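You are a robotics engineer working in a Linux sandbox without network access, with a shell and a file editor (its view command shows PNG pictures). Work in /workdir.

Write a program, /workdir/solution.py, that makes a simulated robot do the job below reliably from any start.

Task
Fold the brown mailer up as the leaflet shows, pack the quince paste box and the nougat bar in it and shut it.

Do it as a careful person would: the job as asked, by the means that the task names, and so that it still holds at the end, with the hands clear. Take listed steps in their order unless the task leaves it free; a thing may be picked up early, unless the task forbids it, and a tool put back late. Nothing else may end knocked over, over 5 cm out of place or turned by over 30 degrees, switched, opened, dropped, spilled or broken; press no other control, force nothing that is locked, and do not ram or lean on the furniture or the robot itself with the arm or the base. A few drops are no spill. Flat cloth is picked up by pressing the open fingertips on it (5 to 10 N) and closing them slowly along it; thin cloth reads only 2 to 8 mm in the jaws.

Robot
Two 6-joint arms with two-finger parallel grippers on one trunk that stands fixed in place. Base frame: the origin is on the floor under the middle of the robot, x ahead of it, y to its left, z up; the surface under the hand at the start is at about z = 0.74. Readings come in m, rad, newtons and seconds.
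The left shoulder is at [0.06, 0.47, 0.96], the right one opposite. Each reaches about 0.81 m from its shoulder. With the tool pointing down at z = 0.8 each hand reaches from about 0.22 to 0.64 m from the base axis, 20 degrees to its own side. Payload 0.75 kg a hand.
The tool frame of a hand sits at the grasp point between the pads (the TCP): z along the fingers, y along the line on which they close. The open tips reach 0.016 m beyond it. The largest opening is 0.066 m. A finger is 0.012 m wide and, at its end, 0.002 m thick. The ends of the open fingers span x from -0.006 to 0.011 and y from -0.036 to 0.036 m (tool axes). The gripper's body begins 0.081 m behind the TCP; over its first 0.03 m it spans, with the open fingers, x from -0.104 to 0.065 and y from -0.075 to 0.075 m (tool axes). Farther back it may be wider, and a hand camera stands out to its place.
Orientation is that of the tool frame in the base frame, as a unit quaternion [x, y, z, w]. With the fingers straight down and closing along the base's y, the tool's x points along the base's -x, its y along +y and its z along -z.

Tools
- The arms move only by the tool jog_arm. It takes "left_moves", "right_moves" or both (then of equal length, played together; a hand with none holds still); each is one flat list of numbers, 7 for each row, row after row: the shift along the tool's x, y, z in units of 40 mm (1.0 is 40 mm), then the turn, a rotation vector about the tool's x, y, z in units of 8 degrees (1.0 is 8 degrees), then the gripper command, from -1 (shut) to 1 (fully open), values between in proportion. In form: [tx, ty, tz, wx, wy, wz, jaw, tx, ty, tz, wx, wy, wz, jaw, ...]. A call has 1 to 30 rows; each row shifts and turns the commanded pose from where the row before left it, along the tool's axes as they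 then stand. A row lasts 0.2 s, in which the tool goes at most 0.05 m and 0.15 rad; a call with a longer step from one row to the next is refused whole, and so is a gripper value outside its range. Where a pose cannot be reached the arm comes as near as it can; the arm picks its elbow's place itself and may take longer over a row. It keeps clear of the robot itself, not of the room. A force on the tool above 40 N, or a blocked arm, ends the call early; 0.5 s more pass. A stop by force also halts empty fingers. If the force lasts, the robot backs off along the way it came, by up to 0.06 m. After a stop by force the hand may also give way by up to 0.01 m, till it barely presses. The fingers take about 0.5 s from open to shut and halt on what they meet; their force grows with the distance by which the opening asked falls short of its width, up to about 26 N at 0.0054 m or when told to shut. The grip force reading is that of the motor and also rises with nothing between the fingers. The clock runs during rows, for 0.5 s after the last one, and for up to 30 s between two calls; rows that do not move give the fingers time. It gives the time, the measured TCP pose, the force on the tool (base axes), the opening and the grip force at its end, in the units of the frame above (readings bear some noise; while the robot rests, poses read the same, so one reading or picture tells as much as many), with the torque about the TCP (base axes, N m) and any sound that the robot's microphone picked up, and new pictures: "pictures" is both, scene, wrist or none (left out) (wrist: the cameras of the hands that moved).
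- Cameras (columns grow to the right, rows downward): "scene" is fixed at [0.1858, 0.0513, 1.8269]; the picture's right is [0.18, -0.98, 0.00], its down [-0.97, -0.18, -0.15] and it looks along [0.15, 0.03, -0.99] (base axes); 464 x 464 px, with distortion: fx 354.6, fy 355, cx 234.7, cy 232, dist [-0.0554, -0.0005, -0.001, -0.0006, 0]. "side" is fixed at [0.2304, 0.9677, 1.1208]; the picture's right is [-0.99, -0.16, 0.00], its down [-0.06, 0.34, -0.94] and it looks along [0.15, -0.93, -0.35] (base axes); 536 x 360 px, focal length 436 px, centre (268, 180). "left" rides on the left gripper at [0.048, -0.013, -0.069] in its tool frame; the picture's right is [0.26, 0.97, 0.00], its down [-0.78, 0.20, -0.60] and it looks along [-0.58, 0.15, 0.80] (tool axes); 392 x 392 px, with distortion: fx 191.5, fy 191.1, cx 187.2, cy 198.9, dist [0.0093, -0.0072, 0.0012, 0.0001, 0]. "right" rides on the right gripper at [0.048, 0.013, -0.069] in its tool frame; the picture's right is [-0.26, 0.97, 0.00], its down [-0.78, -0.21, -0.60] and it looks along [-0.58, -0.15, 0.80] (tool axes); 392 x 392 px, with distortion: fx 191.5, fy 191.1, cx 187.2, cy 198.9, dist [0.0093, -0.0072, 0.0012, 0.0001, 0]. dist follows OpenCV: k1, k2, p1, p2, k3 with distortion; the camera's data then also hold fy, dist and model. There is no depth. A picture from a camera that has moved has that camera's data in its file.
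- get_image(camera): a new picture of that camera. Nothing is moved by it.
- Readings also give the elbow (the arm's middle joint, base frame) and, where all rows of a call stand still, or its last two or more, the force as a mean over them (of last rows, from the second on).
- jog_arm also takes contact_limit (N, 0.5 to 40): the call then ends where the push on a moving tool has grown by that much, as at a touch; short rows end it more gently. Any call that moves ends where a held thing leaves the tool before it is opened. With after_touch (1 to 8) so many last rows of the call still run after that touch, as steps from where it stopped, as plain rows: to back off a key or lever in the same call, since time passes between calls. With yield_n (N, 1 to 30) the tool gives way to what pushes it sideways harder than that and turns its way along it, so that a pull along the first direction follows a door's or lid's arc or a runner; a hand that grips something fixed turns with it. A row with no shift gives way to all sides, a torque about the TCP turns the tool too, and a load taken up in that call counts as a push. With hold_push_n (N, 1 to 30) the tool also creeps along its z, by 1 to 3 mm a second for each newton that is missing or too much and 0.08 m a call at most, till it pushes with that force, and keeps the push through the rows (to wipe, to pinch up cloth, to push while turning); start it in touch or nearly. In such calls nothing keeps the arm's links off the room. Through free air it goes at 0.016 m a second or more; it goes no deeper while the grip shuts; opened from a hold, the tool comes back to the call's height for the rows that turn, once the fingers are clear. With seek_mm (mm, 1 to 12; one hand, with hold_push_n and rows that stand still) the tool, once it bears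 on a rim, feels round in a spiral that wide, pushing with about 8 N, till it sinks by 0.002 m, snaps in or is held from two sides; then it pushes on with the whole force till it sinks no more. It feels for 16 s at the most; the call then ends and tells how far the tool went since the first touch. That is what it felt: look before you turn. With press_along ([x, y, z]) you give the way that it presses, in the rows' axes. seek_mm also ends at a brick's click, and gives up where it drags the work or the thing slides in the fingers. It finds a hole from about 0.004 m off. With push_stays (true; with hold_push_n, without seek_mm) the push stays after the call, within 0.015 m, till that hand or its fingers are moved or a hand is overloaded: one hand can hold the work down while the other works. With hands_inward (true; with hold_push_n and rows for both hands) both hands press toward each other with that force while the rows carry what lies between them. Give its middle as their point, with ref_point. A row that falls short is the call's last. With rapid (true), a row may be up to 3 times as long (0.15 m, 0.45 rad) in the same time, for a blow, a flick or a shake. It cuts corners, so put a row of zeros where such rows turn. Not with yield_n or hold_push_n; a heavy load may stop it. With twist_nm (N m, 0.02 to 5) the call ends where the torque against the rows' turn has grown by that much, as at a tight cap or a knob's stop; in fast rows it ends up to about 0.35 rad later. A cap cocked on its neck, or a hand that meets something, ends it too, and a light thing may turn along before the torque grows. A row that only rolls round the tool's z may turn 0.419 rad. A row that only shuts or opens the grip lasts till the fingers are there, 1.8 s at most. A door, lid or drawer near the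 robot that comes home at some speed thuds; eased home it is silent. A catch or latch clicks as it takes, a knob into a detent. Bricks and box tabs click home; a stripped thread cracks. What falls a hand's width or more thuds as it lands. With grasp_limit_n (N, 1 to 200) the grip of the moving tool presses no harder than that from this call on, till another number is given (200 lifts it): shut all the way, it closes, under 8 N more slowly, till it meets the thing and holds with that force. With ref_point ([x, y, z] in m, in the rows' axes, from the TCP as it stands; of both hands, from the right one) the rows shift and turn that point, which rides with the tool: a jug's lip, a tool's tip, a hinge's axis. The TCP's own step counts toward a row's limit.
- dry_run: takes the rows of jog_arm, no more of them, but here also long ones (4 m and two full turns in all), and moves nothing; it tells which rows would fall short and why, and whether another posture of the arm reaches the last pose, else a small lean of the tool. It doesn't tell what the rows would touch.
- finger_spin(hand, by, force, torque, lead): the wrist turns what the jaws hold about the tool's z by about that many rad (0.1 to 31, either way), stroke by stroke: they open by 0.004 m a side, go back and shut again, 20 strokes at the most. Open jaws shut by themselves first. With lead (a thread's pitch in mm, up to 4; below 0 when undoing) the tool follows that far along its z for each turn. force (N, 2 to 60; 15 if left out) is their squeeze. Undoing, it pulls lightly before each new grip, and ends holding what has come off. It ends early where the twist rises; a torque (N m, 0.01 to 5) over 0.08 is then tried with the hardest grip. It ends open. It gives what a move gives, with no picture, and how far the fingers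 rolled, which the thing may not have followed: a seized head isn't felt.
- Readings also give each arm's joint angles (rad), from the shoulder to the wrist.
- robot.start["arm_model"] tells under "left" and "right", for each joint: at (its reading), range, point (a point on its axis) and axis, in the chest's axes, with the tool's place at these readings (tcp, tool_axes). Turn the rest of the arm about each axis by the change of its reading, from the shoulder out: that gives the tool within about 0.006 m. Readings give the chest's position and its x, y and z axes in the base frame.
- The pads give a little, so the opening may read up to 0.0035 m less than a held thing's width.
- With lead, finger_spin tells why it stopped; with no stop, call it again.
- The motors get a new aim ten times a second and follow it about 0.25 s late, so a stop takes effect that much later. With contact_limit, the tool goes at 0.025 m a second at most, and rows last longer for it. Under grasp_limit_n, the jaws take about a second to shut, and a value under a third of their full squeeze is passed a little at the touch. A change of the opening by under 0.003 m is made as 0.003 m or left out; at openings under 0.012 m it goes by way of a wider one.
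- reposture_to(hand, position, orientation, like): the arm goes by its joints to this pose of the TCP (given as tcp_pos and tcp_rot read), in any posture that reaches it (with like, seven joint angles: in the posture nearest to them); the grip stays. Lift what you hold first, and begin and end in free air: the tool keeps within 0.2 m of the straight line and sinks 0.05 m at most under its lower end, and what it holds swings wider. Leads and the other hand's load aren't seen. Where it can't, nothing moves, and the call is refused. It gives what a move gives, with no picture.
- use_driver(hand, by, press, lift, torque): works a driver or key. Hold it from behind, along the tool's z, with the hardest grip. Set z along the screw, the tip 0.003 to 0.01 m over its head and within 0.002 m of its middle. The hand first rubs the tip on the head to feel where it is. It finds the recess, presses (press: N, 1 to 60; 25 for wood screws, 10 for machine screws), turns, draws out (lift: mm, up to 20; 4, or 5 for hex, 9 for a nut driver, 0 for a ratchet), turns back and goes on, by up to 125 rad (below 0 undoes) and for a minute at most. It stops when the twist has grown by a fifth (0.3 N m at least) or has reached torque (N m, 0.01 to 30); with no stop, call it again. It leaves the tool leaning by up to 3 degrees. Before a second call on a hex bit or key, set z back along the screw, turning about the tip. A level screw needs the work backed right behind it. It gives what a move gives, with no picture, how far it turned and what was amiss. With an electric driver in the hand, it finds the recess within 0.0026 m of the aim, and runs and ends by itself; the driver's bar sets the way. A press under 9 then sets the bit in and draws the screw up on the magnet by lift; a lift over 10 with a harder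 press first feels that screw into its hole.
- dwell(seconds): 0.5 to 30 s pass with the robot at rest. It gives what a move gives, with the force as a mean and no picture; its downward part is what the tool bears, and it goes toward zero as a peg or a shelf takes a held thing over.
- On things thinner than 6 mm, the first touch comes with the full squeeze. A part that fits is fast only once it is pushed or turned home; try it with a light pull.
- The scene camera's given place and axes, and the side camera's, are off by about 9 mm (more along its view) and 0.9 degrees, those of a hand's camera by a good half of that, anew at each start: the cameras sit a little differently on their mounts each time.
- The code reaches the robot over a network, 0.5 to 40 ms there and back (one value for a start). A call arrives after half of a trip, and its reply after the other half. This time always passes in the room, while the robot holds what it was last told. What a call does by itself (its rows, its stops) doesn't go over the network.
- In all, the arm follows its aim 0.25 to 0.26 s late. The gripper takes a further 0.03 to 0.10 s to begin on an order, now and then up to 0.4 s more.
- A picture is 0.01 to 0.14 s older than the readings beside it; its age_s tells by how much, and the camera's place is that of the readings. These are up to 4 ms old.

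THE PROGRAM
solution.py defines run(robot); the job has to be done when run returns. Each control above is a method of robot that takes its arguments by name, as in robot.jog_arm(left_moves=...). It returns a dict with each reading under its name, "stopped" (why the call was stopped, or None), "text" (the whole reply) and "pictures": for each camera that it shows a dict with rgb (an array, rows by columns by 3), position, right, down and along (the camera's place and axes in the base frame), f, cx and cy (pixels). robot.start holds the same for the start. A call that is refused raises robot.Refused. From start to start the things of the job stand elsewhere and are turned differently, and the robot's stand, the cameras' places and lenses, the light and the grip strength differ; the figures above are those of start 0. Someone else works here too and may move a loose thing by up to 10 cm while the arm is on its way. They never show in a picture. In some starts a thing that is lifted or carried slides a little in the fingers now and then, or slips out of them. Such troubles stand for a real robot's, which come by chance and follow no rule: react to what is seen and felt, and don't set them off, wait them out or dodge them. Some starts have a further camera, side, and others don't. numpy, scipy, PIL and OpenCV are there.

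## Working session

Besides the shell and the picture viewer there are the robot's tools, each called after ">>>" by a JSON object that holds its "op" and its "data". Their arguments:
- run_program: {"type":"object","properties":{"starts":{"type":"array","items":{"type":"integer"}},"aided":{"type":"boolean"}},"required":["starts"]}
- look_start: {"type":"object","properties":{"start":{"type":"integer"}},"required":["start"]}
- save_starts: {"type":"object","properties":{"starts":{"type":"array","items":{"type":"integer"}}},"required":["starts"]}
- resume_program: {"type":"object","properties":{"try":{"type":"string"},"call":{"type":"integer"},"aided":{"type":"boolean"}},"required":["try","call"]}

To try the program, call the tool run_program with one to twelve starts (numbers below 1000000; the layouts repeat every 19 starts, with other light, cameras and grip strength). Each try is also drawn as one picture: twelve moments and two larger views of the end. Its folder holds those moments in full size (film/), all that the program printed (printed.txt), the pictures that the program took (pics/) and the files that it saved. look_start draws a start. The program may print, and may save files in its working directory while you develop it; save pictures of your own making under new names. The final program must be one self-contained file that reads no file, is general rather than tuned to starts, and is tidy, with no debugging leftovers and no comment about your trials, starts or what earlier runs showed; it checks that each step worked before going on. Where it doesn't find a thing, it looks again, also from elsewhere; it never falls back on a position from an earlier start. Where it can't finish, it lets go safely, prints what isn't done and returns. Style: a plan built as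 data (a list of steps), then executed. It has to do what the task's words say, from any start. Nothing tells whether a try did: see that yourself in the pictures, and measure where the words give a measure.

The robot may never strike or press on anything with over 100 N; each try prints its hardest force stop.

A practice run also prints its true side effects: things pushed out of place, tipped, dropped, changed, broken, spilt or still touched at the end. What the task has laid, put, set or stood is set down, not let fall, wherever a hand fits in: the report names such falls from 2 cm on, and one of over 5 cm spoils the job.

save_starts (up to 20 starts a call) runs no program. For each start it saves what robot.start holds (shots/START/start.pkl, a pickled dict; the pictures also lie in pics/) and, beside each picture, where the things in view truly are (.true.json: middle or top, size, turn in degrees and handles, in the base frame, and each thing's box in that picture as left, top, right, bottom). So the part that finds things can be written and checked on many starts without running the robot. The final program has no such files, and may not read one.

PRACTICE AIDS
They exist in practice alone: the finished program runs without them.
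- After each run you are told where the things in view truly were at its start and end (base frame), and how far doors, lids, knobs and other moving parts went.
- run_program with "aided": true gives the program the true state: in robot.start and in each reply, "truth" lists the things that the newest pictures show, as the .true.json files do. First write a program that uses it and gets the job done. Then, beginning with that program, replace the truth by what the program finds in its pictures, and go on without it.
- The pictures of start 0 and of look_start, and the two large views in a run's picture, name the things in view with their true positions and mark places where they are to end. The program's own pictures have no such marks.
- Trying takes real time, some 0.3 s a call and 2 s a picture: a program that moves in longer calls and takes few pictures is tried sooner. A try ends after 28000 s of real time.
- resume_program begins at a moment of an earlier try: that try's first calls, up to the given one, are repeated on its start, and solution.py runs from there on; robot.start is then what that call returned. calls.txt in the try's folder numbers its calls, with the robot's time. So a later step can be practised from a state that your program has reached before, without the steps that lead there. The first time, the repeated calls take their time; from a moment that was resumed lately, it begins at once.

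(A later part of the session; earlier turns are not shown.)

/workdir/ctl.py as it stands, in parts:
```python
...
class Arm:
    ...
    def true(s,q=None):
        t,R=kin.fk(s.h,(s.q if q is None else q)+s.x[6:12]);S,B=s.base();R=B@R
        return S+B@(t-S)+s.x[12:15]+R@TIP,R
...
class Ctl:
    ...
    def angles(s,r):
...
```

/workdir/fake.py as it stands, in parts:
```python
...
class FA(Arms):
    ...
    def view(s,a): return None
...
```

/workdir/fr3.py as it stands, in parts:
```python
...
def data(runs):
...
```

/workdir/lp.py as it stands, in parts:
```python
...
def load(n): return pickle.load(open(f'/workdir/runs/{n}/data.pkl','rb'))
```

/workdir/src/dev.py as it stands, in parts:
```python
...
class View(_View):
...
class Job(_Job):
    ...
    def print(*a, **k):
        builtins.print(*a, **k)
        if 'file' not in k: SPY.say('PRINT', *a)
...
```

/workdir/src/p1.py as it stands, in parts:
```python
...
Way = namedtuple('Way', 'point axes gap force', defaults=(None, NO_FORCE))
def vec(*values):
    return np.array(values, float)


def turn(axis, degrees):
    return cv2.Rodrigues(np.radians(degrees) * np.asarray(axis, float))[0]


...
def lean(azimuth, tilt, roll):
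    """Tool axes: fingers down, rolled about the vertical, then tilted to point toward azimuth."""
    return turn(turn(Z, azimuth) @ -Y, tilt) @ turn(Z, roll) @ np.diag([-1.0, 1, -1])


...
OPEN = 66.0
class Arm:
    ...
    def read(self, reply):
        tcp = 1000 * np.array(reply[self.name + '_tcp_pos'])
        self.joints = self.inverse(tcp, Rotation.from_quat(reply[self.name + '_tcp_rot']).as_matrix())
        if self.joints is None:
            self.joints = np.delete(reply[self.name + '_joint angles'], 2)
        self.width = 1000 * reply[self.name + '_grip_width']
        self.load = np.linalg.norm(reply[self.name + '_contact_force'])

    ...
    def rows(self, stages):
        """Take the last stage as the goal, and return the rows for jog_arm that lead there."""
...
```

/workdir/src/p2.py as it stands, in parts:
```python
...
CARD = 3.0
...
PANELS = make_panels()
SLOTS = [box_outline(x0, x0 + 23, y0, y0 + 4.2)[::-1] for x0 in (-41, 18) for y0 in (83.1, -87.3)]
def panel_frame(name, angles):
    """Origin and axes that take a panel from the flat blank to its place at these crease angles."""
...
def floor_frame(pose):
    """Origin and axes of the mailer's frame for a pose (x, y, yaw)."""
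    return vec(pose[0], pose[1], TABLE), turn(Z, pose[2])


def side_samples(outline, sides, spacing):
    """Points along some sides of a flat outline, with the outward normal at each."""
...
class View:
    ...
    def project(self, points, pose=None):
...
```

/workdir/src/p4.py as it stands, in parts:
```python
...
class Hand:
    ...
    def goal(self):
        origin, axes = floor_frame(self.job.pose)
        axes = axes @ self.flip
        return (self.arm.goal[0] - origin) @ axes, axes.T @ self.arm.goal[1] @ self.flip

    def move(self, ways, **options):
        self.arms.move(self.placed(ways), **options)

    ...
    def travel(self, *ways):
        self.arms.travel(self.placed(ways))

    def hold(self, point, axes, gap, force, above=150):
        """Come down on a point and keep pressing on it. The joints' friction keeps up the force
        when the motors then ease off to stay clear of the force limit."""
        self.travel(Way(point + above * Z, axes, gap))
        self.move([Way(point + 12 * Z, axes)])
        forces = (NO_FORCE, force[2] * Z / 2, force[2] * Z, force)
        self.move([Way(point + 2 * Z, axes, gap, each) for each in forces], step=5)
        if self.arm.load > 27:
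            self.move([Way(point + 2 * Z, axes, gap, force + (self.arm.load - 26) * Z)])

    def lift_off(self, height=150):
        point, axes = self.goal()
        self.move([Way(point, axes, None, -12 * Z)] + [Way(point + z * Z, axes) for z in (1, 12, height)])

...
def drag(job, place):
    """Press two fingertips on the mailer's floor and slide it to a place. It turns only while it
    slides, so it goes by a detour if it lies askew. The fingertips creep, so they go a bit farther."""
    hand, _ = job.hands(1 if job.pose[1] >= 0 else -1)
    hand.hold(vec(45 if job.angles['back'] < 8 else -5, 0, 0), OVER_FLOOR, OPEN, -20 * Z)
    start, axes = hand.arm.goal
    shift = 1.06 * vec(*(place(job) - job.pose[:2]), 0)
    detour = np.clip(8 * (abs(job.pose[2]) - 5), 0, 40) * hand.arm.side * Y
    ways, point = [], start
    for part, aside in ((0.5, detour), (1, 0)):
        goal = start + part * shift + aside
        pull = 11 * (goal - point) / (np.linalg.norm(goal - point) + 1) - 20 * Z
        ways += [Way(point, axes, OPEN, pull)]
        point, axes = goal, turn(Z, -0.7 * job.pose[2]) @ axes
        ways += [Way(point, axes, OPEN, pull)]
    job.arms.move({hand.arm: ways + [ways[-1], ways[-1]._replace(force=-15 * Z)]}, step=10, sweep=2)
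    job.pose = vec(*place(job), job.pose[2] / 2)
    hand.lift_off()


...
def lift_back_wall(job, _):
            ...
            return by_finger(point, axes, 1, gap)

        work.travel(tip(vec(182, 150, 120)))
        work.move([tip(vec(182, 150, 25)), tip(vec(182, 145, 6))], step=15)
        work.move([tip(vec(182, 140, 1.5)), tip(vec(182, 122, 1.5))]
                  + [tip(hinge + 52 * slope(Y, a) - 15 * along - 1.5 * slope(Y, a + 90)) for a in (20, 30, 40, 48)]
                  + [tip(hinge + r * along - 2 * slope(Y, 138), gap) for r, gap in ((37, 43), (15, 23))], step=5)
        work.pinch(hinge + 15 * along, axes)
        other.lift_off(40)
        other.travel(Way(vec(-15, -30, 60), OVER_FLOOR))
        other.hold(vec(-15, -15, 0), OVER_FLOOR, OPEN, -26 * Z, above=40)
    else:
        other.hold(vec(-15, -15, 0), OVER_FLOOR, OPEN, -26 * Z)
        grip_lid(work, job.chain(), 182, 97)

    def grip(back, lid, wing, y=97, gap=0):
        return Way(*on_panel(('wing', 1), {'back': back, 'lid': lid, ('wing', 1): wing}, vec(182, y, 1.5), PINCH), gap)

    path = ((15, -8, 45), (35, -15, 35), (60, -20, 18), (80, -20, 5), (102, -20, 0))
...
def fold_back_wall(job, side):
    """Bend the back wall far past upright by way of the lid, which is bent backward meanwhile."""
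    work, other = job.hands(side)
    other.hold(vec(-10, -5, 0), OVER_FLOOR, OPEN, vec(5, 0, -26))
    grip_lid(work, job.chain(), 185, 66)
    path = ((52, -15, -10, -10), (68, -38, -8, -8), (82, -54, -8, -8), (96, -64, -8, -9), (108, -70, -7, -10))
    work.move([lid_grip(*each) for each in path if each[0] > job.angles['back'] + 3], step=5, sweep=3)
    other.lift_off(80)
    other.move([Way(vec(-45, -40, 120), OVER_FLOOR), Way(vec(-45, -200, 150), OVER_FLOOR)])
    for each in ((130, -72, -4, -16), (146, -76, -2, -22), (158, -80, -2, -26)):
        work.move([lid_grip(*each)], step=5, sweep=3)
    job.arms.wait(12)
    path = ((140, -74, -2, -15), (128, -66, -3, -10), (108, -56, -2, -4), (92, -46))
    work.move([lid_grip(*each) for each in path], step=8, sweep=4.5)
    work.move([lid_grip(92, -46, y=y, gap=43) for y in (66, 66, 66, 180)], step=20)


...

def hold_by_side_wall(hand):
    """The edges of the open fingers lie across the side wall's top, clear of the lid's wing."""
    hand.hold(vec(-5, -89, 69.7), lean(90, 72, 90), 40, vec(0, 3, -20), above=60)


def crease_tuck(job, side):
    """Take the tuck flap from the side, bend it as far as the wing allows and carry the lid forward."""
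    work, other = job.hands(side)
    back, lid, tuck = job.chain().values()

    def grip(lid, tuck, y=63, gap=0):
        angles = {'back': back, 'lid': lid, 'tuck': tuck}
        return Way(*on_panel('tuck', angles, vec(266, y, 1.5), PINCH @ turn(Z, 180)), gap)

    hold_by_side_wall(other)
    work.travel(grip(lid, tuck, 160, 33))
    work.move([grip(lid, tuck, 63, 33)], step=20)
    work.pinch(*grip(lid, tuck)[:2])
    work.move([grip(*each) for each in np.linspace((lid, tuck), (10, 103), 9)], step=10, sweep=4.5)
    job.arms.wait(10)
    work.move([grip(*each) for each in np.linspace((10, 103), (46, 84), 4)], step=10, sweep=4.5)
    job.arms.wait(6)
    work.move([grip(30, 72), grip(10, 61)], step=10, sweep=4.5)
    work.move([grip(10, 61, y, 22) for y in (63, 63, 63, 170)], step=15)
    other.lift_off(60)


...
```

```bash
cd /workdir; python - <<'EOF'
s=open('src/p4.py').read()
def rep(a,b):
    global s
    assert s.count(a)==1,(s.count(a),a)
    s=s.replace(a,b)
rep('''    def hold(self, point, axes, gap, force, above=150):''','''    def hold(self, point, axes, gap, force, above=150 * Z):''')
rep('''        self.travel(Way(point + above * Z, axes, gap))
        self.move([Way(point + 12 * Z, axes)])''','''        self.travel(Way(point + above, axes, gap))
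        self.move([Way(point + 12 * above / above[2], axes)])''')
rep('''    def lift_off(self, height=150):
        point, axes = self.goal()
        self.move([Way(point, axes, None, -12 * Z)] + [Way(point + z * Z, axes) for z in (1, 12, height)])''','''    def lift_off(self, above=150 * Z):
        point, axes = self.goal()
        self.move([Way(point, axes, None, -12 * Z)]
                  + [Way(point + shift, axes) for shift in (Z, 12 * above / above[2], above)])''')
rep("other.lift_off(40)","other.lift_off(40 * Z)"); rep("above=40)","above=40 * Z)"); rep("other.lift_off(80)","other.lift_off(80 * Z)")
s=s.replace("other.lift_off(60)","other.lift_off(OFF_SIDE_WALL)")
rep('''def hold_by_side_wall(hand):''','''OFF_SIDE_WALL = vec(0, -35, 50)


def hold_by_side_wall(hand):''')
rep("hand.hold(vec(-5, -89, 69.7), lean(90, 72, 90), 40, vec(0, 3, -20), above=60)","hand.hold(vec(-15, -90, 69.7), lean(90, 72, 90), 30, -18 * Z, OFF_SIDE_WALL)")
rep("OVER_FLOOR, OPEN, -20 * Z)\n    start","OVER_FLOOR, OPEN, -17 * Z)\n    start")
rep("pull = 11 * (goal - point) / (np.linalg.norm(goal - point) + 1) - 20 * Z","pull = 9.5 * (goal - point) / (np.linalg.norm(goal - point) + 1) - 17 * Z")
open('src/p4.py','w').write(s)
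EOF
cat lp.py; cat > td.py <<'EOF'
"""tracker data"""
import pickle,glob,sys,time
exec(''.join(open(f'/workdir/src/p{i}.py').read() for i in range(1,6)))
np.set_printoptions(precision=1,suppress=True,linewidth=200)
def short(k): return k[0].upper() if isinstance(k, str) else ''.join(w[0] for w in k[0].split()) + 'LR'[k[1] < 0]
def show(A): return ' '.join(f'{short(k)}={v:.0f}' for k, v in A.items() if abs(v) > 1.5)
def recs(run,kind='look'): return [r for r in pickle.load(open(f'/workdir/runs/{run}/data.pkl','rb'))[0] if r[0]==kind]
def views_of(r): return [View(p,pose) for p,pose in r[2]]
def up(v,s): return cv2.resize(np.clip(v.rgb,0,255).astype(np.uint8)[...,::-1],None,fx=s,fy=s,interpolation=cv2.INTER_CUBIC)
def crop(v,pose,im,s,size):
    c=(v.project(vec(pose[0]+30,pose[1],790))+.5)*s;x,y=np.clip(c-size/2,0,np.array(im.shape[1::-1])-size).astype(int);return im[y:y+size,x:x+size]
EOF
cat > t4.py <<'EOF'
exec(open('td.py').read())
R=recs('056_start5'); rows=[]
for i in map(int,sys.argv[1:]):
    r=R[i]; print(i,r[1],show(r[6][1]))
    rows.append(np.hstack([crop(v,r[6][0],up(v,s),s,520) for v,s in zip(views_of(r),(1.6,1.6,3.4))]))
cv2.imwrite('v/a.png',np.vstack(rows))
EOF
python t4.py 8 11 15
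```

```text
import sys,pickle
exec(''.join(open(f'/workdir/src/p{i}.py').read() for i in range(1,6)))
np.set_printoptions(precision=1, suppress=True, linewidth=200)
def load(n): return pickle.load(open(f'/workdir/runs/{n}/data.pkl','rb'))
8 (4, 'fold the front wall up') F=32 B=40 wR=10
11 (5, 'fold the back wall up') F=89 B=95 L=-49 feL=-21 beL=-44 feR=-21 beR=-44 wR=9
15 (8, 'roll a side wall in') F=87 B=91 L=-50 feL=85 beL=87 iL=24 feR=85 beR=87 wR=9
```

View /workdir/v/a.png

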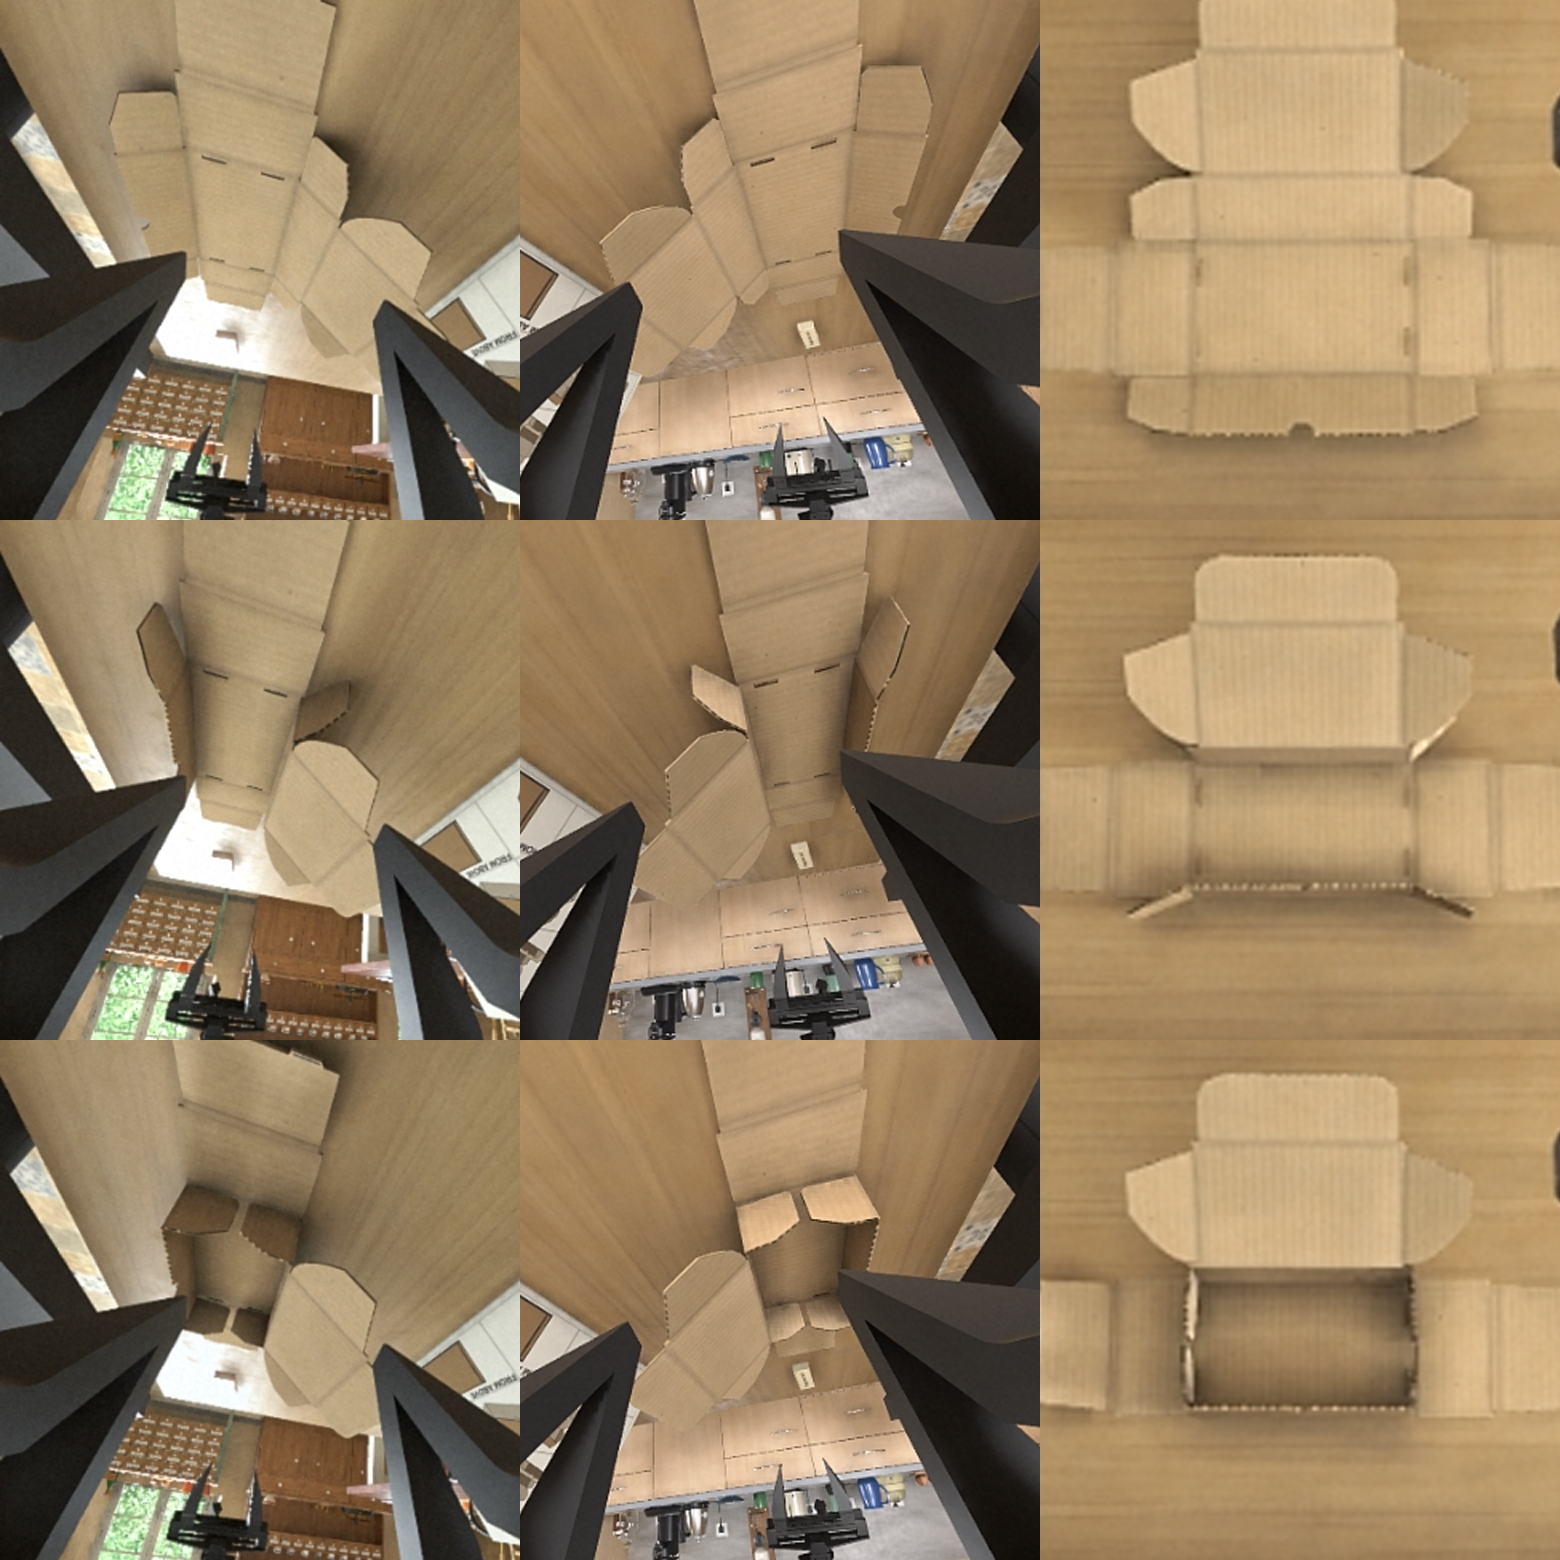

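```bash
cd /workdir; cat > src/p3.py <<'EOF'
# ---------------------------------------------------------------------------------------------
# Following the mailer while it is folded

NAMES = list(PANELS)
PARENTS = np.array([NAMES.index(PANELS[name].parent or name) for name in NAMES])
EXTENTS = np.array([[np.min(panel.outline, 0) + 0.5, np.max(panel.outline, 0) - 0.5] for panel in PANELS.values()])
DIRECTIONS = 12


def model_edges():
    """Points on the cut edges and creases, each with its outward normal, its panel, and whether it
    lies on a crease. The first side of every outline, or else the last, runs along the panel's crease."""
    parts = [(*side_samples(slot, range(4), 5), 0, False) for slot in SLOTS]
    for index, panel in enumerate(PANELS.values()):
        parts.append((*side_samples(panel.outline, panel.free, 5), index, False))
        if panel.parent:
            points, normals = side_samples(panel.outline, range(len(panel.outline)), 5)
            on_crease = np.linalg.norm(np.cross(points - panel.pivot, panel.axis), axis=1) < 0.1
            parts.append((points[on_crease], normals[on_crease], index, True))
    points, normals, panels, creases = zip(*parts)
    counts = list(map(len, points))
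    return np.vstack(points) + Z * CARD / 2, np.vstack(normals), np.repeat(panels, counts), np.repeat(creases, counts)


EDGE_POINTS, EDGE_NORMALS, EDGE_PANELS, EDGE_CREASES = model_edges()


def carried_by(name):
    """The panels that move when this one's crease is bent."""
    return [NAMES.index(name)] + [index for child in NAMES if PANELS[child].parent == name
                                  for index in carried_by(child)]


class EdgeMap:
    """How clearly a view shows an edge or a thin line at each pixel, for each direction. The card
    may be lighter or darker than what lies behind it. Where there is nothing, the mean is zero."""

    def __init__(self, view):
        self.view = view
        red, _, blue = cv2.split(np.log(view.rgb + 8))
        channels = (cv2.GaussianBlur(np.log(view.rgb.mean(2) + 8), (0, 0), 0.3), P['chroma'] * cv2.GaussianBlur(blue - red, (0, 0), 0.7))
        robot = (view.warm < 0.5) & (view.rgb.max(2) < 90)
        robot = cv2.morphologyEx(robot.astype(np.uint8), cv2.MORPH_OPEN, np.ones((5, 5), np.uint8))
        usable = (cv2.dilate(robot, np.ones((5, 5), np.uint8)) == 0) & (cv2.dilate(view.warm, np.ones((9, 9))) > 0)
        usable[:3] = usable[-3:] = usable[:, :3] = usable[:, -3:] = False
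        rows, columns = np.mgrid[-7:8, -7:8]
        maps = []
        for angle in np.arange(DIRECTIONS) * np.pi / DIRECTIONS:
            along = columns * np.cos(angle) + rows * np.sin(angle)
            across = (rows * np.cos(angle) - columns * np.sin(angle)) / P['across']
            bell = np.exp(-0.5 * (across ** 2 + (along / P['along']) ** 2))
            bell /= bell.sum()
            kernels = across * bell, P['even'] * (across ** 2 - (across ** 2 * bell).sum()) * bell
            energy = np.sqrt(sum(cv2.filter2D(channel, -1, kernel) ** 2 for channel in channels for kernel in kernels))
            around = cv2.GaussianBlur(energy, (0, 0), P['around'])
            maps.append(usable * (energy - around) / (around + P['floor']))
        self.maps = np.array(maps)

    def read(self, points, tangents):
        """The clearness at each edge point, weighted by the length that it has in the picture."""
        pixels = self.view.project(points)
        along = self.view.project(points + tangents) - pixels
        direction = np.round(np.arctan2(along[..., 1], along[..., 0]) * DIRECTIONS / np.pi) % DIRECTIONS
        clearness = map_coordinates(self.maps, [direction, pixels[..., 1], pixels[..., 0]], order=1)
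        return clearness * np.minimum(np.linalg.norm(along, axis=-1), P['cap']) ** P['pow']


def edges_seen(maps, pose, angles, panels=None):
    """For each map, the points and tangents of the mailer's edges that its camera can see."""
    origin, floor = floor_frame(pose)
    origins, axes = map(np.array, zip(*(panel_frame(name, angles) for name in NAMES)))
    origins, axes = origin + origins @ floor.T, floor @ axes
    bends = vec(*(angles.get(name, 0) for name in NAMES))[EDGE_PANELS]
    keep = (~EDGE_CREASES | (abs(bends) > 25)) & (panels is None or np.isin(EDGE_PANELS, panels))
    own, crease, sense = EDGE_PANELS[keep], EDGE_CREASES[keep], np.sign(bends[keep])[:, None]
    middles = origins[own] + np.einsum('nij,nj->ni', axes[own], EDGE_POINTS[keep])
    outward, face = np.einsum('nij,nj->ni', axes[own], EDGE_NORMALS[keep]), axes[own, :, 2]
    faces = sense * face, sense * axes[PARENTS[own], :, 2]
    inward = sum(faces) / np.linalg.norm(sum(faces), axis=1)[:, None]
    for each in maps:
        camera = each.view.pose[0]
        sight = camera - middles
        facing_us = [(sight * normal).sum(1) > 0 for normal in (face, outward, *faces)]
        on_cut = face * np.where(facing_us[0], 1, -1)[:, None] * np.where(facing_us[1], P['cutshift'], 1)[:, None]
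        on_fold = 1.2 * inward * np.where(facing_us[2] & facing_us[3], 1, -1)[:, None]
        points = middles + CARD / 2 * np.where(crease[:, None], on_fold, on_cut)
        local = points @ axes - (np.einsum('ni,nij->nj', origins, axes) + Z * CARD / 2)[:, None]
        eye = (np.einsum('ni,nij->nj', camera - origins, axes) - Z * CARD / 2)[:, None]
        part = local[..., 2:] / (local[..., 2:] - eye[..., 2:])
        hits = (local + part * (eye - local))[..., :2]
        hidden = ((part > 0) & (part < 1) & (hits > EXTENTS[:, :1]) & (hits < EXTENTS[:, 1:])).all(2).any(0)
        yield each, points[~hidden], np.cross(outward, face)[~hidden]


def agreement(maps, pose, angles, panels=None):
    return sum(each.read(points, tangents).sum() for each, points, tangents in edges_seen(maps, pose, angles, panels))


def best_shift(maps, pose, angles, step, count, thinning=1):
    """The best pose on a grid of so many steps to either side, in x, y and yaw."""
    seen, (origin, _) = list(edges_seen(maps, pose, angles)), floor_frame(pose)
    grid = np.arange(-count, count + 1) * step
    shifts = np.stack(np.meshgrid(grid, grid, 0), -1).reshape(-1, 1, 3)
    yaws = grid[abs(grid) <= 100] * 0.4
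    scores = np.array([sum(each.read(origin + shifts + (points[::thinning] - origin) @ turn(Z, yaw).T,
                                     tangents[::thinning] @ turn(Z, yaw).T).sum(1) for each, points, tangents in seen)
                       for yaw in yaws])
    yaw, shift = np.unravel_index(scores.argmax(), scores.shape)
    return pose + shifts[shift, 0] + yaws[yaw] * Z


P = dict(chroma=1.5, across=0.9, along=3.0, even=0.7, around=3.5, floor=0.006, cap=0.8, pow=1, cutshift=0)


def track(views, pose, angles, expected):
    return pose, {**angles, **expected}


def measure_good(view, good):
    return None


EOF
cat >> td.py <<'EOF'
def overlay(r,pose,A,S=(1.6,1.6,3.4),size=520,bg=None):
    M=[EdgeMap(v) for v in views_of(r)];out=[]
    for (m,p,t),s in zip(edges_seen(M,pose,A),S):
        im=up(m.view,s) if not bg else cv2.cvtColor(cv2.resize(np.clip(m.maps.max(0)*110,0,255).astype(np.uint8),None,fx=s,fy=s),cv2.COLOR_GRAY2BGR)
        for q in (m.view.project(p)+.5)*s-.5: cv2.circle(im,tuple(np.round(q*8).astype(int).tolist()),7,(0,0,255),-1,cv2.LINE_AA,3)
        out.append(crop(m.view,pose,im,s,size))
    return np.hstack(out)
EOF
cat > t4.py <<'EOF'
exec(open('td.py').read())
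R=recs('056_start5'); r=R[15]
t=time.time();M=[EdgeMap(v) for v in views_of(r)];print(time.time()-t,len(EDGE_POINTS))
t=time.time();print(agreement(M,*r[6]),time.time()-t)
t=time.time();p=best_shift(M,*r[6],1,3);print(p-r[6][0],agreement(M,p,r[6][1]),time.time()-t)
cv2.imwrite('v/a.png',np.vstack([overlay(r,p,r[6][1],bg=1),overlay(R[22],*R[22][6])]))
EOF
python t4.py
```

```text
1.4627835750579834 732
405.18253743833554 0.007796287536621094
[0. 0. 0.] 405.18253743833554 0.18549895286560059<string>:626: RuntimeWarning: invalid value encountered in divide
```

View /workdir/v/a.png

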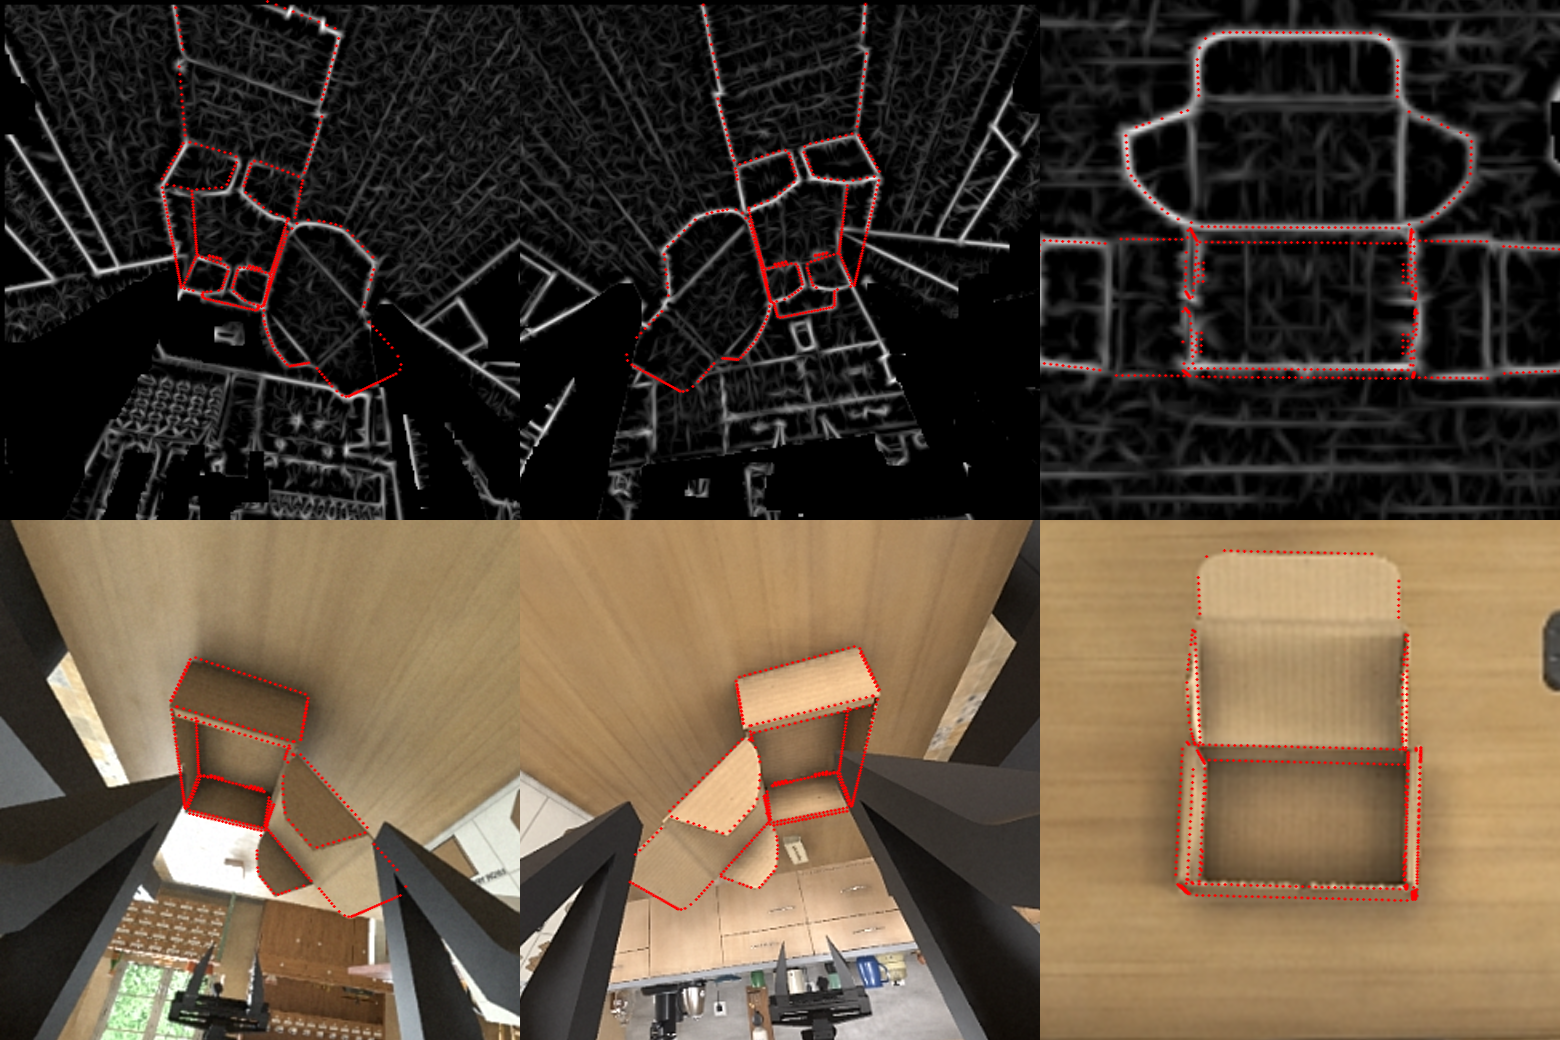

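```bash
cd /workdir; python - <<'EOF'
s=open('src/p3.py').read()
def rep(a,b):
    global s
    assert s.count(a)==1,(s.count(a),a)
    s=s.replace(a,b)
rep('''    bends = vec(*(angles.get(name, 0) for name in NAMES))[EDGE_PANELS]
    keep = (~EDGE_CREASES | (abs(bends) > 25)) & (panels is None or np.isin(EDGE_PANELS, panels))
    own, crease, sense = EDGE_PANELS[keep], EDGE_CREASES[keep], np.sign(bends[keep])[:, None]
''','''    keep = np.isin(EDGE_PANELS, panels or range(len(NAMES)))
    own, crease = EDGE_PANELS[keep], EDGE_CREASES[keep]
    sense = np.copysign(1, [angles.get(name, 0) for name in NAMES])[own, None]
''')
a=s.index('def track'); b=s.index('def measure_good')
s=s[:a]+'''# The angles that each kind of crease can rest at, and the step in which they are searched.
RANGES = {'front': (0, 110, 2), 'back': (0, 110, 1), 'lid': (-75, 94, 1), 'tuck': (-20, 100, 2),
          'front ear': (-60, 110, 2), 'back ear': (-60, 110, 2), 'wing': (-20, 110, 2),
          'outer': (0, 92, 1.5), 'top': (-2, 96, 2), 'inner': (-2, 120, 2)}


def follower(name):
    """The crease that continues this one's chain, if any."""
    return next((child for child in NAMES if PANELS[child].parent == name
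                 and (PANELS[child].axis == PANELS[name].axis).all()), None)


def surprise(angles, anchors):
    """The price of angles that are far from all those that could be expected."""
    return P['price'] * sum(np.log1p((min(abs(angles[name] - each[name]) for each in anchors) / P['sigma']) ** 2) for name in angles)


def best_bend(maps, pose, angles, anchors, name, reach, fineness=1):
    """Bend one crease to where it fits best: once as it is, once with the next one bending back."""
    low, high, step = RANGES[name if isinstance(name, str) else name[0]]
    panels, step = carried_by(name), step / fineness
    for other in (None, follower(name))[:1 + bool(follower(name))]:
        changes = np.arange(-int(reach / step), int(reach / step) + 1) * step
        trials = [{**angles, name: angles[name] + change, **({other: angles[other] - change} if other else {})}
                  for change in changes if low <= angles[name] + change <= high or not change]
        angles = max(trials, key=lambda trial: agreement(maps, pose, trial, panels) - surprise(trial, anchors))
    return angles


def track(views, pose, angles, expected, fixed=()):
    """The mailer's pose and crease angles. The search starts from the last known state and from
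    the expected one; the creases in `fixed` are known."""
    maps, anchors = [EdgeMap(view) for view in views], (angles, {**angles, **expected})
    loose = [name for name in angles if name not in fixed]

    def merit(state):
        return agreement(maps, *state) - surprise(state[1], anchors)

    def polish(pose, angles, reach, fineness):
        for name in loose:
            angles = best_bend(maps, pose, angles, anchors, name, reach(name), fineness)
        return best_shift(maps, pose, angles, 1 / fineness, 3), angles

    states = []
    for start in anchors[:1 + bool(expected)]:
        place = best_shift(maps, best_shift(maps, pose, start, 2.5, 8, 3), start, 1, 2)
        states.append(polish(place, start, lambda name: 170 if name in expected else 0, 1))
    state = polish(*max(states, key=merit), lambda name: 16, 1)
    for _ in range(2):
        state = polish(*state, lambda name: 2, 2)
    return state


'''+s[b:]
rep("cutshift=0)","cutshift=0, price=1.5, sigma=5)")
open('src/p3.py','w').write(s)
EOF
cat > t5.py <<'EOF'
"""t5.py runs [P overrides] : tracker against truth"""
exec(open('td.py').read()); cv2.setNumThreads(1)
import multiprocessing as mp
if len(sys.argv)>2: P.update(eval(f'dict({sys.argv[2]})'))
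def one(a):
    run,i,r=a; _,step,raw,pose,A,exp,true,est=r; t=time.process_time()
    fixed=[(n,s) for s in(1,-1) if A['outer',s]>85 and A['top',s]>85 for n in('outer','top','inner','front ear','back ear')]
    p,B=track(views_of(r),pose,A,exp,fixed)[:2]
    return run,i,step[0],p-true[0],{k:(B[k],true[1][k]) for k in B},time.process_time()-t
jobs=[(run,i,r) for run in sys.argv[1].split(',') for i,r in enumerate(recs(run)) if r[6]]
res=mp.Pool(2).map(one,jobs,1); E={}
for run,i,st,dp,d,t in res:
    bad=[f'{short(k)}={a:.0f}/{b:.0f}' for k,(a,b) in d.items() if abs(a-b)>(3.5 if short(k)[0] not in 'ti' else 6)]
    if bad or abs(dp[:2]).max()>1.9 or abs(dp[2])>1.2: print(run,i,f's{st}',dp,*bad)
    for k,(a,b) in d.items():
        if abs(b)>3: E.setdefault(short(k).rstrip('LR') or 'L',[]).append(a-b)
D=np.array([r[3] for r in res]);print(len(res),'pose mean',D.mean(0),'sd',D.std(0),'t',np.mean([r[5] for r in res]).round(1),max(r[5] for r in res).__round__(1))
print(*[f'{k} {np.median(v):.1f}±{1.48*np.median(abs(np.array(v)-np.median(v))):.1f}' for k,v in E.items()],sep='  ')
EOF
export OMP_NUM_THREADS=1; time python t5.py 056_start5,056_start11,053_start14
```

```text
056_start5 3 s3 [ 0.5 -1.5 -0.1] L=-4/-0
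056_start5 9 s4 [ 1.  -1.5  0.2] feL=-25/-21
056_start5 10 s5 [ 0.5 -0.5  0. ] T=4/0 wL=4/0
056_start5 11 s5 [ 0.  -0.5 -0.6] feL=-25/-21
056_start5 12 s6 [ 0.5 -1.  -0.8] feL=92/86 beL=-4/87
056_start5 13 s7 [ 2.  -0.5 -1. ] T=-4/0 feL=90/86 beL=95/87 beR=93/87 oR=4/0
056_start5 14 s8 [ 0.5  0.  -0.8] feL=92/85
056_start5 15 s8 [0.5 0.5 0. ] feL=92/85 oL=4/0
056_start5 16 s8 [ 1.5  0.  -0.4] feL=82/90 beL=84/90 beR=92/87 oR=4/0
056_start5 17 s9 [-0.5 -1.5  0. ] feR=92/85 beR=93/87
056_start5 18 s9 [ 0.  -1.  -0.2] feR=94/90 beR=95/90
056_start5 23 s12 [ 0.5 -0.5 -0.6] wL=95/91
056_start5 24 s13 [ 0.5 -2.  -0.2]
056_start5 25 s14 [ 1.5  0.  -0.6] wL=95/92
056_start5 26 s15 [ 1.  -1.5 -0.6] T=58/88
056_start11 3 s3 [-30.5  66.5  -7.8] L=18/0
056_start11 6 s3 [-1.5  1.5  0. ] T=6/-1 wL=14/10
056_start11 7 s4 [-1.5  1.  -0.1] T=3/-1
056_start11 8 s4 [-1.5  1.5  0. ] T=5/-1 wR=4/0
056_start11 9 s4 [-1.5  1.  -0.4] feL=-32/-28
056_start11 10 s5 [-1.   1.   0.2] wR=4/0
056_start11 11 s5 [-1.   2.  -0.2] B=90/97 beL=-3/-45 feR=-32/-28
056_start11 12 s6 [-1.5  1.5  0. ] L=-47/-51 T=-5/-1
056_start11 13 s6 [ 2.   1.5 -1. ] F=79/84 B=86/82 feL=89/85 beL=101/88 oR=4/0
056_start11 14 s7 [-1.  1.  0.] beR=92/87
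056_start11 15 s8 [-1.  1.  0.] feL=90/85 beL=92/88 feR=90/86
056_start11 16 s8 [-0.5  1.  -0.4] feL=89/85 beL=95/88
056_start11 17 s8 [ 0.   1.5 -0.6] T=3/-1 feL=82/90 beL=84/90 iL=99/89
056_start11 18 s9 [-1.   1.  -0.4] feR=89/85 oR=5/0 iR=-2/8
056_start11 20 s9 [-0.5  0.   0. ] beR=85/90 iR=40/89
056_start11 25 s14 [-2.   1.   0.4] T=54/58 wR=94/88
056_start11 26 s15 [-1.5  1.  -0.6] wR=92/87
056_start11 27 s15 [-2.5  0.  -0.2] T=66/88
053_start14 0 s9 [-0.5 -2.  -0.3] T=4/0 feR=90/85 beR=92/86
053_start14 1 s9 [ 0.  -1.5  0. ] oR=5/0
053_start14 2 s9 [-0.5 -1.  -0.2] beR=5/86 tR=74/59 iR=21/40
053_start14 3 s9 [-1.5 -2.   0.4] feR=82/86 beR=81/86
053_start14 4 s9 [ 0.  -1.   0.6] feR=85/90 iR=97/89
053_start14 6 s11 [-1.  -0.5 -0.4] T=-8/0
053_start14 9 s13 [-1. -2.  0.]
053_start14 11 s15 [-1.5 -0.5  0.2] wL=87/91
053_start14 13 s15 [-89.  164.  -27.2] L=91/50 T=84/47 tR=92/82 iR=87/97
69 pose mean [-2.1  3.2 -0.7] sd [11.2 21.1  3.4] t 6.7 12.7
w 0.3±2.0  B 0.0±0.4  F -0.1±0.4  fe 0.0±0.0  L 0.9±1.0  be 0.0±0.0  i 0.0±0.1  o 0.0±0.0  t 0.0±0.1  T -0.3±4.9
real	3m54.528s
user	7m39.235s
sys	0m2.475s
```

```bash
cd /workdir; cat > t4.py <<'EOF'
exec(open('td.py').read())
import matplotlib; matplotlib.use('Agg'); import matplotlib.pyplot as plt
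cases=[('056_start5',12,('back ear',1)),('056_start5',13,('back ear',1)),('056_start11',11,('back ear',1)),('056_start11',13,('back ear',1)),('056_start5',15,('front ear',1)),('056_start11',20,('inner',-1)),('056_start11',18,('inner',-1)),('056_start11',6,'tuck')]
fig,ax=plt.subplots(2,4,figsize=(15,5.2));ims=[]
for (run,i,n),a in zip(cases,ax.ravel()):
    r=recs(run)[i];M=[EdgeMap(v) for v in views_of(r)];p,A=r[6];p=best_shift(M,p,A,.5,4);xs=np.arange(-60,120,1.)
    for m,l in zip(M,'LRS'): a.plot(xs,[agreement([m],p,{**A,n:x},carried_by(n)) for x in xs],label=l)
    a.axvline(A[n],c='k');a.set_title(f'{run} {i} {n}')
    if (run,i) in(('056_start11',13),('056_start11',11)):
        V=[m.view for m in M];row=[]
        for (m,q,t),s in zip(edges_seen(M,p,A),(3,3,5)):
            im=up(m.view,s)
            for u in (m.view.project(q)+.5)*s-.5: cv2.circle(im,tuple(np.round(u*8).astype(int).tolist()),7,(0,0,255),-1,cv2.LINE_AA,3)
            row.append(crop(m.view,p+vec(-20,70,0),im,s,500))
        ims.append(np.hstack(row))
a.legend();plt.tight_layout();plt.savefig('v/b.png',dpi=100);cv2.imwrite('v/a.png',np.vstack([cv2.imread('v/b.png')]+ims))
EOF
python t4.py
```

```text
Traceback (most recent call last):
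  File "/workdir/t4.py", line 2, in <module>
    import matplotlib; matplotlib.use('Agg'); import matplotlib.pyplot as plt
    ^^^^^^^^^^^^^^^^^
ModuleNotFoundError: No module named 'matplotlib'
```

View /workdir/v/a.png

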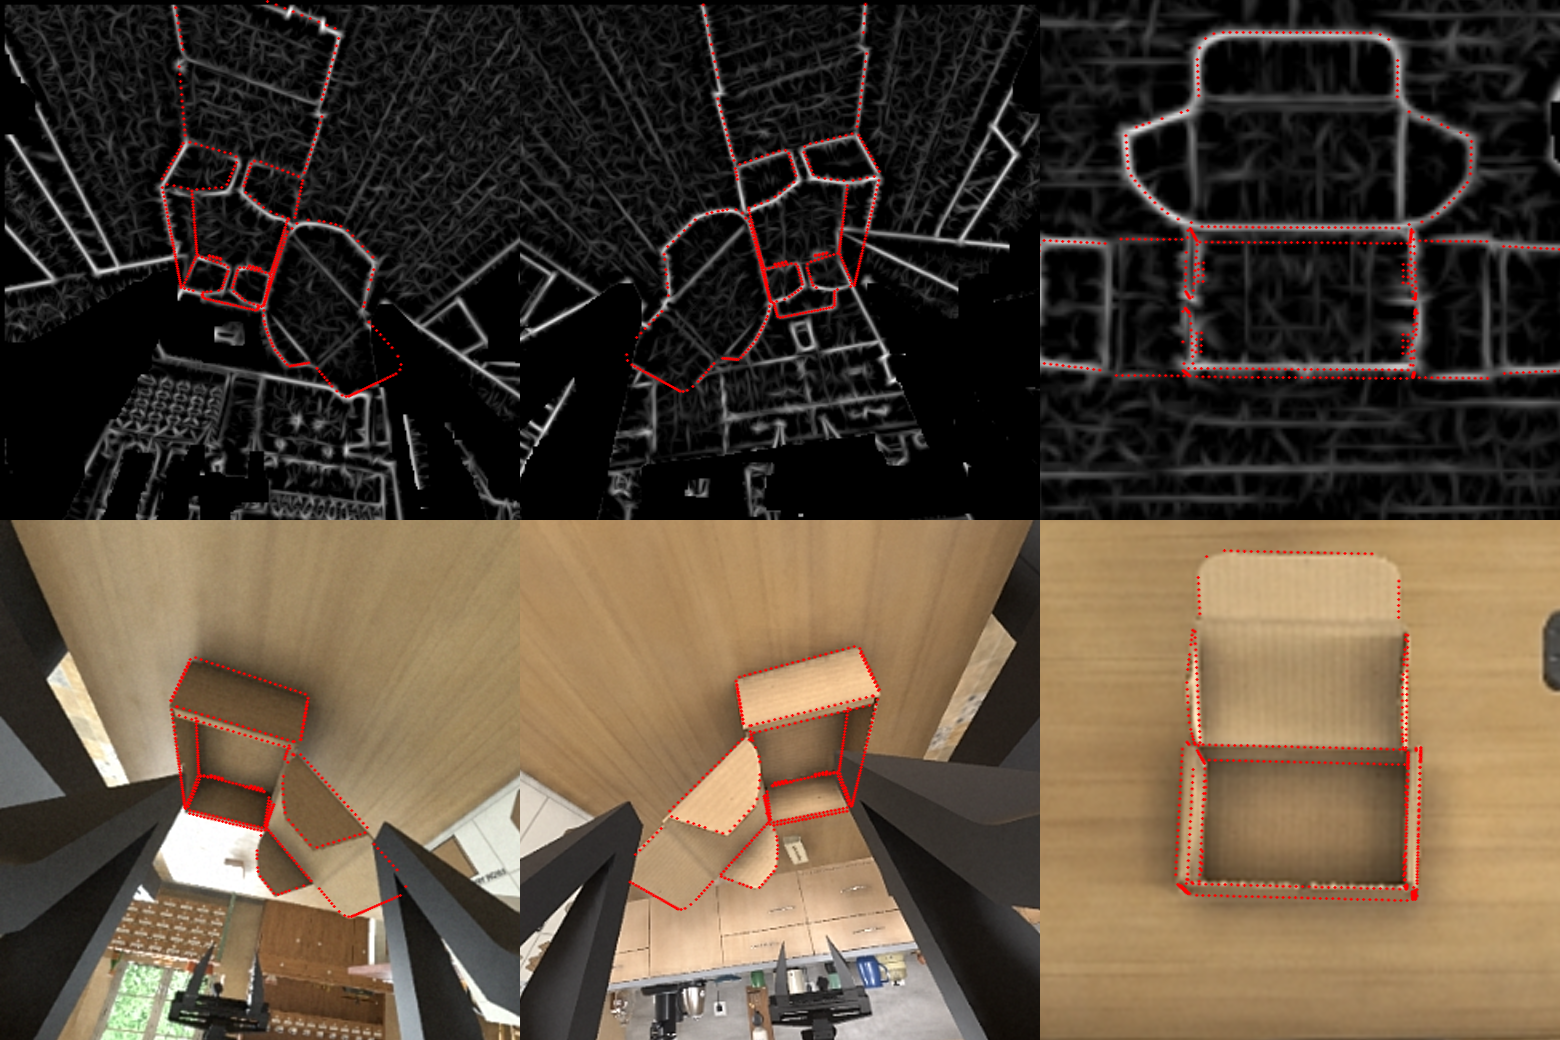

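```bash
cd /workdir; cat >> td.py <<'EOF'
def plot(xs,curves,mark,title,W=375,H=200):
    im=np.full((H,W,3),255,np.uint8);lo,hi=min(map(min,curves)),max(map(max,curves));X_=lambda x:(x-xs[0])/(xs[-1]-xs[0])*(W-10)+5
    for c,col in zip(curves,((255,0,0),(0,0,255),(0,150,0),(0,0,0))): cv2.polylines(im,[np.c_[X_(xs),H-5-(np.array(c)-lo)/(hi-lo+1e-9)*(H-25)].astype(np.int32)],False,col,1,cv2.LINE_AA)
    cv2.line(im,(int(X_(mark)),0),(int(X_(mark)),H),(150,150,150));cv2.putText(im,f'{title} {lo:.0f}..{hi:.0f}',(4,14),0,.45,(0,0,0));return im
EOF
python - <<'EOF'
s=open('/workdir/t4.py').read()
s=s.replace("import matplotlib; matplotlib.use('Agg'); import matplotlib.pyplot as plt\n","").replace("fig,ax=plt.subplots(2,4,figsize=(15,5.2));","pl=[];").replace("for (run,i,n),a in zip(cases,ax.ravel()):","for run,i,n in cases:")
s=s.replace("    for m,l in zip(M,'LRS'): a.plot(xs,[agreement([m],p,{**A,n:x},carried_by(n)) for x in xs],label=l)\n    a.axvline(A[n],c='k');a.set_title(f'{run} {i} {n}')","    pl.append(plot(xs,[[agreement([m],p,{**A,n:x},carried_by(n)) for x in xs] for m in M],A[n],f'{run[4:]} {i} {short(n)}'))")
s=s[:s.index('a.legend')]+"cv2.imwrite('v/a.png',np.vstack([np.hstack(pl[:4]),np.hstack(pl[4:])]+ims))\n"
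open('/workdir/t4.py','w').write(s)
EOF
python t4.py
```

```text
(no output)
```

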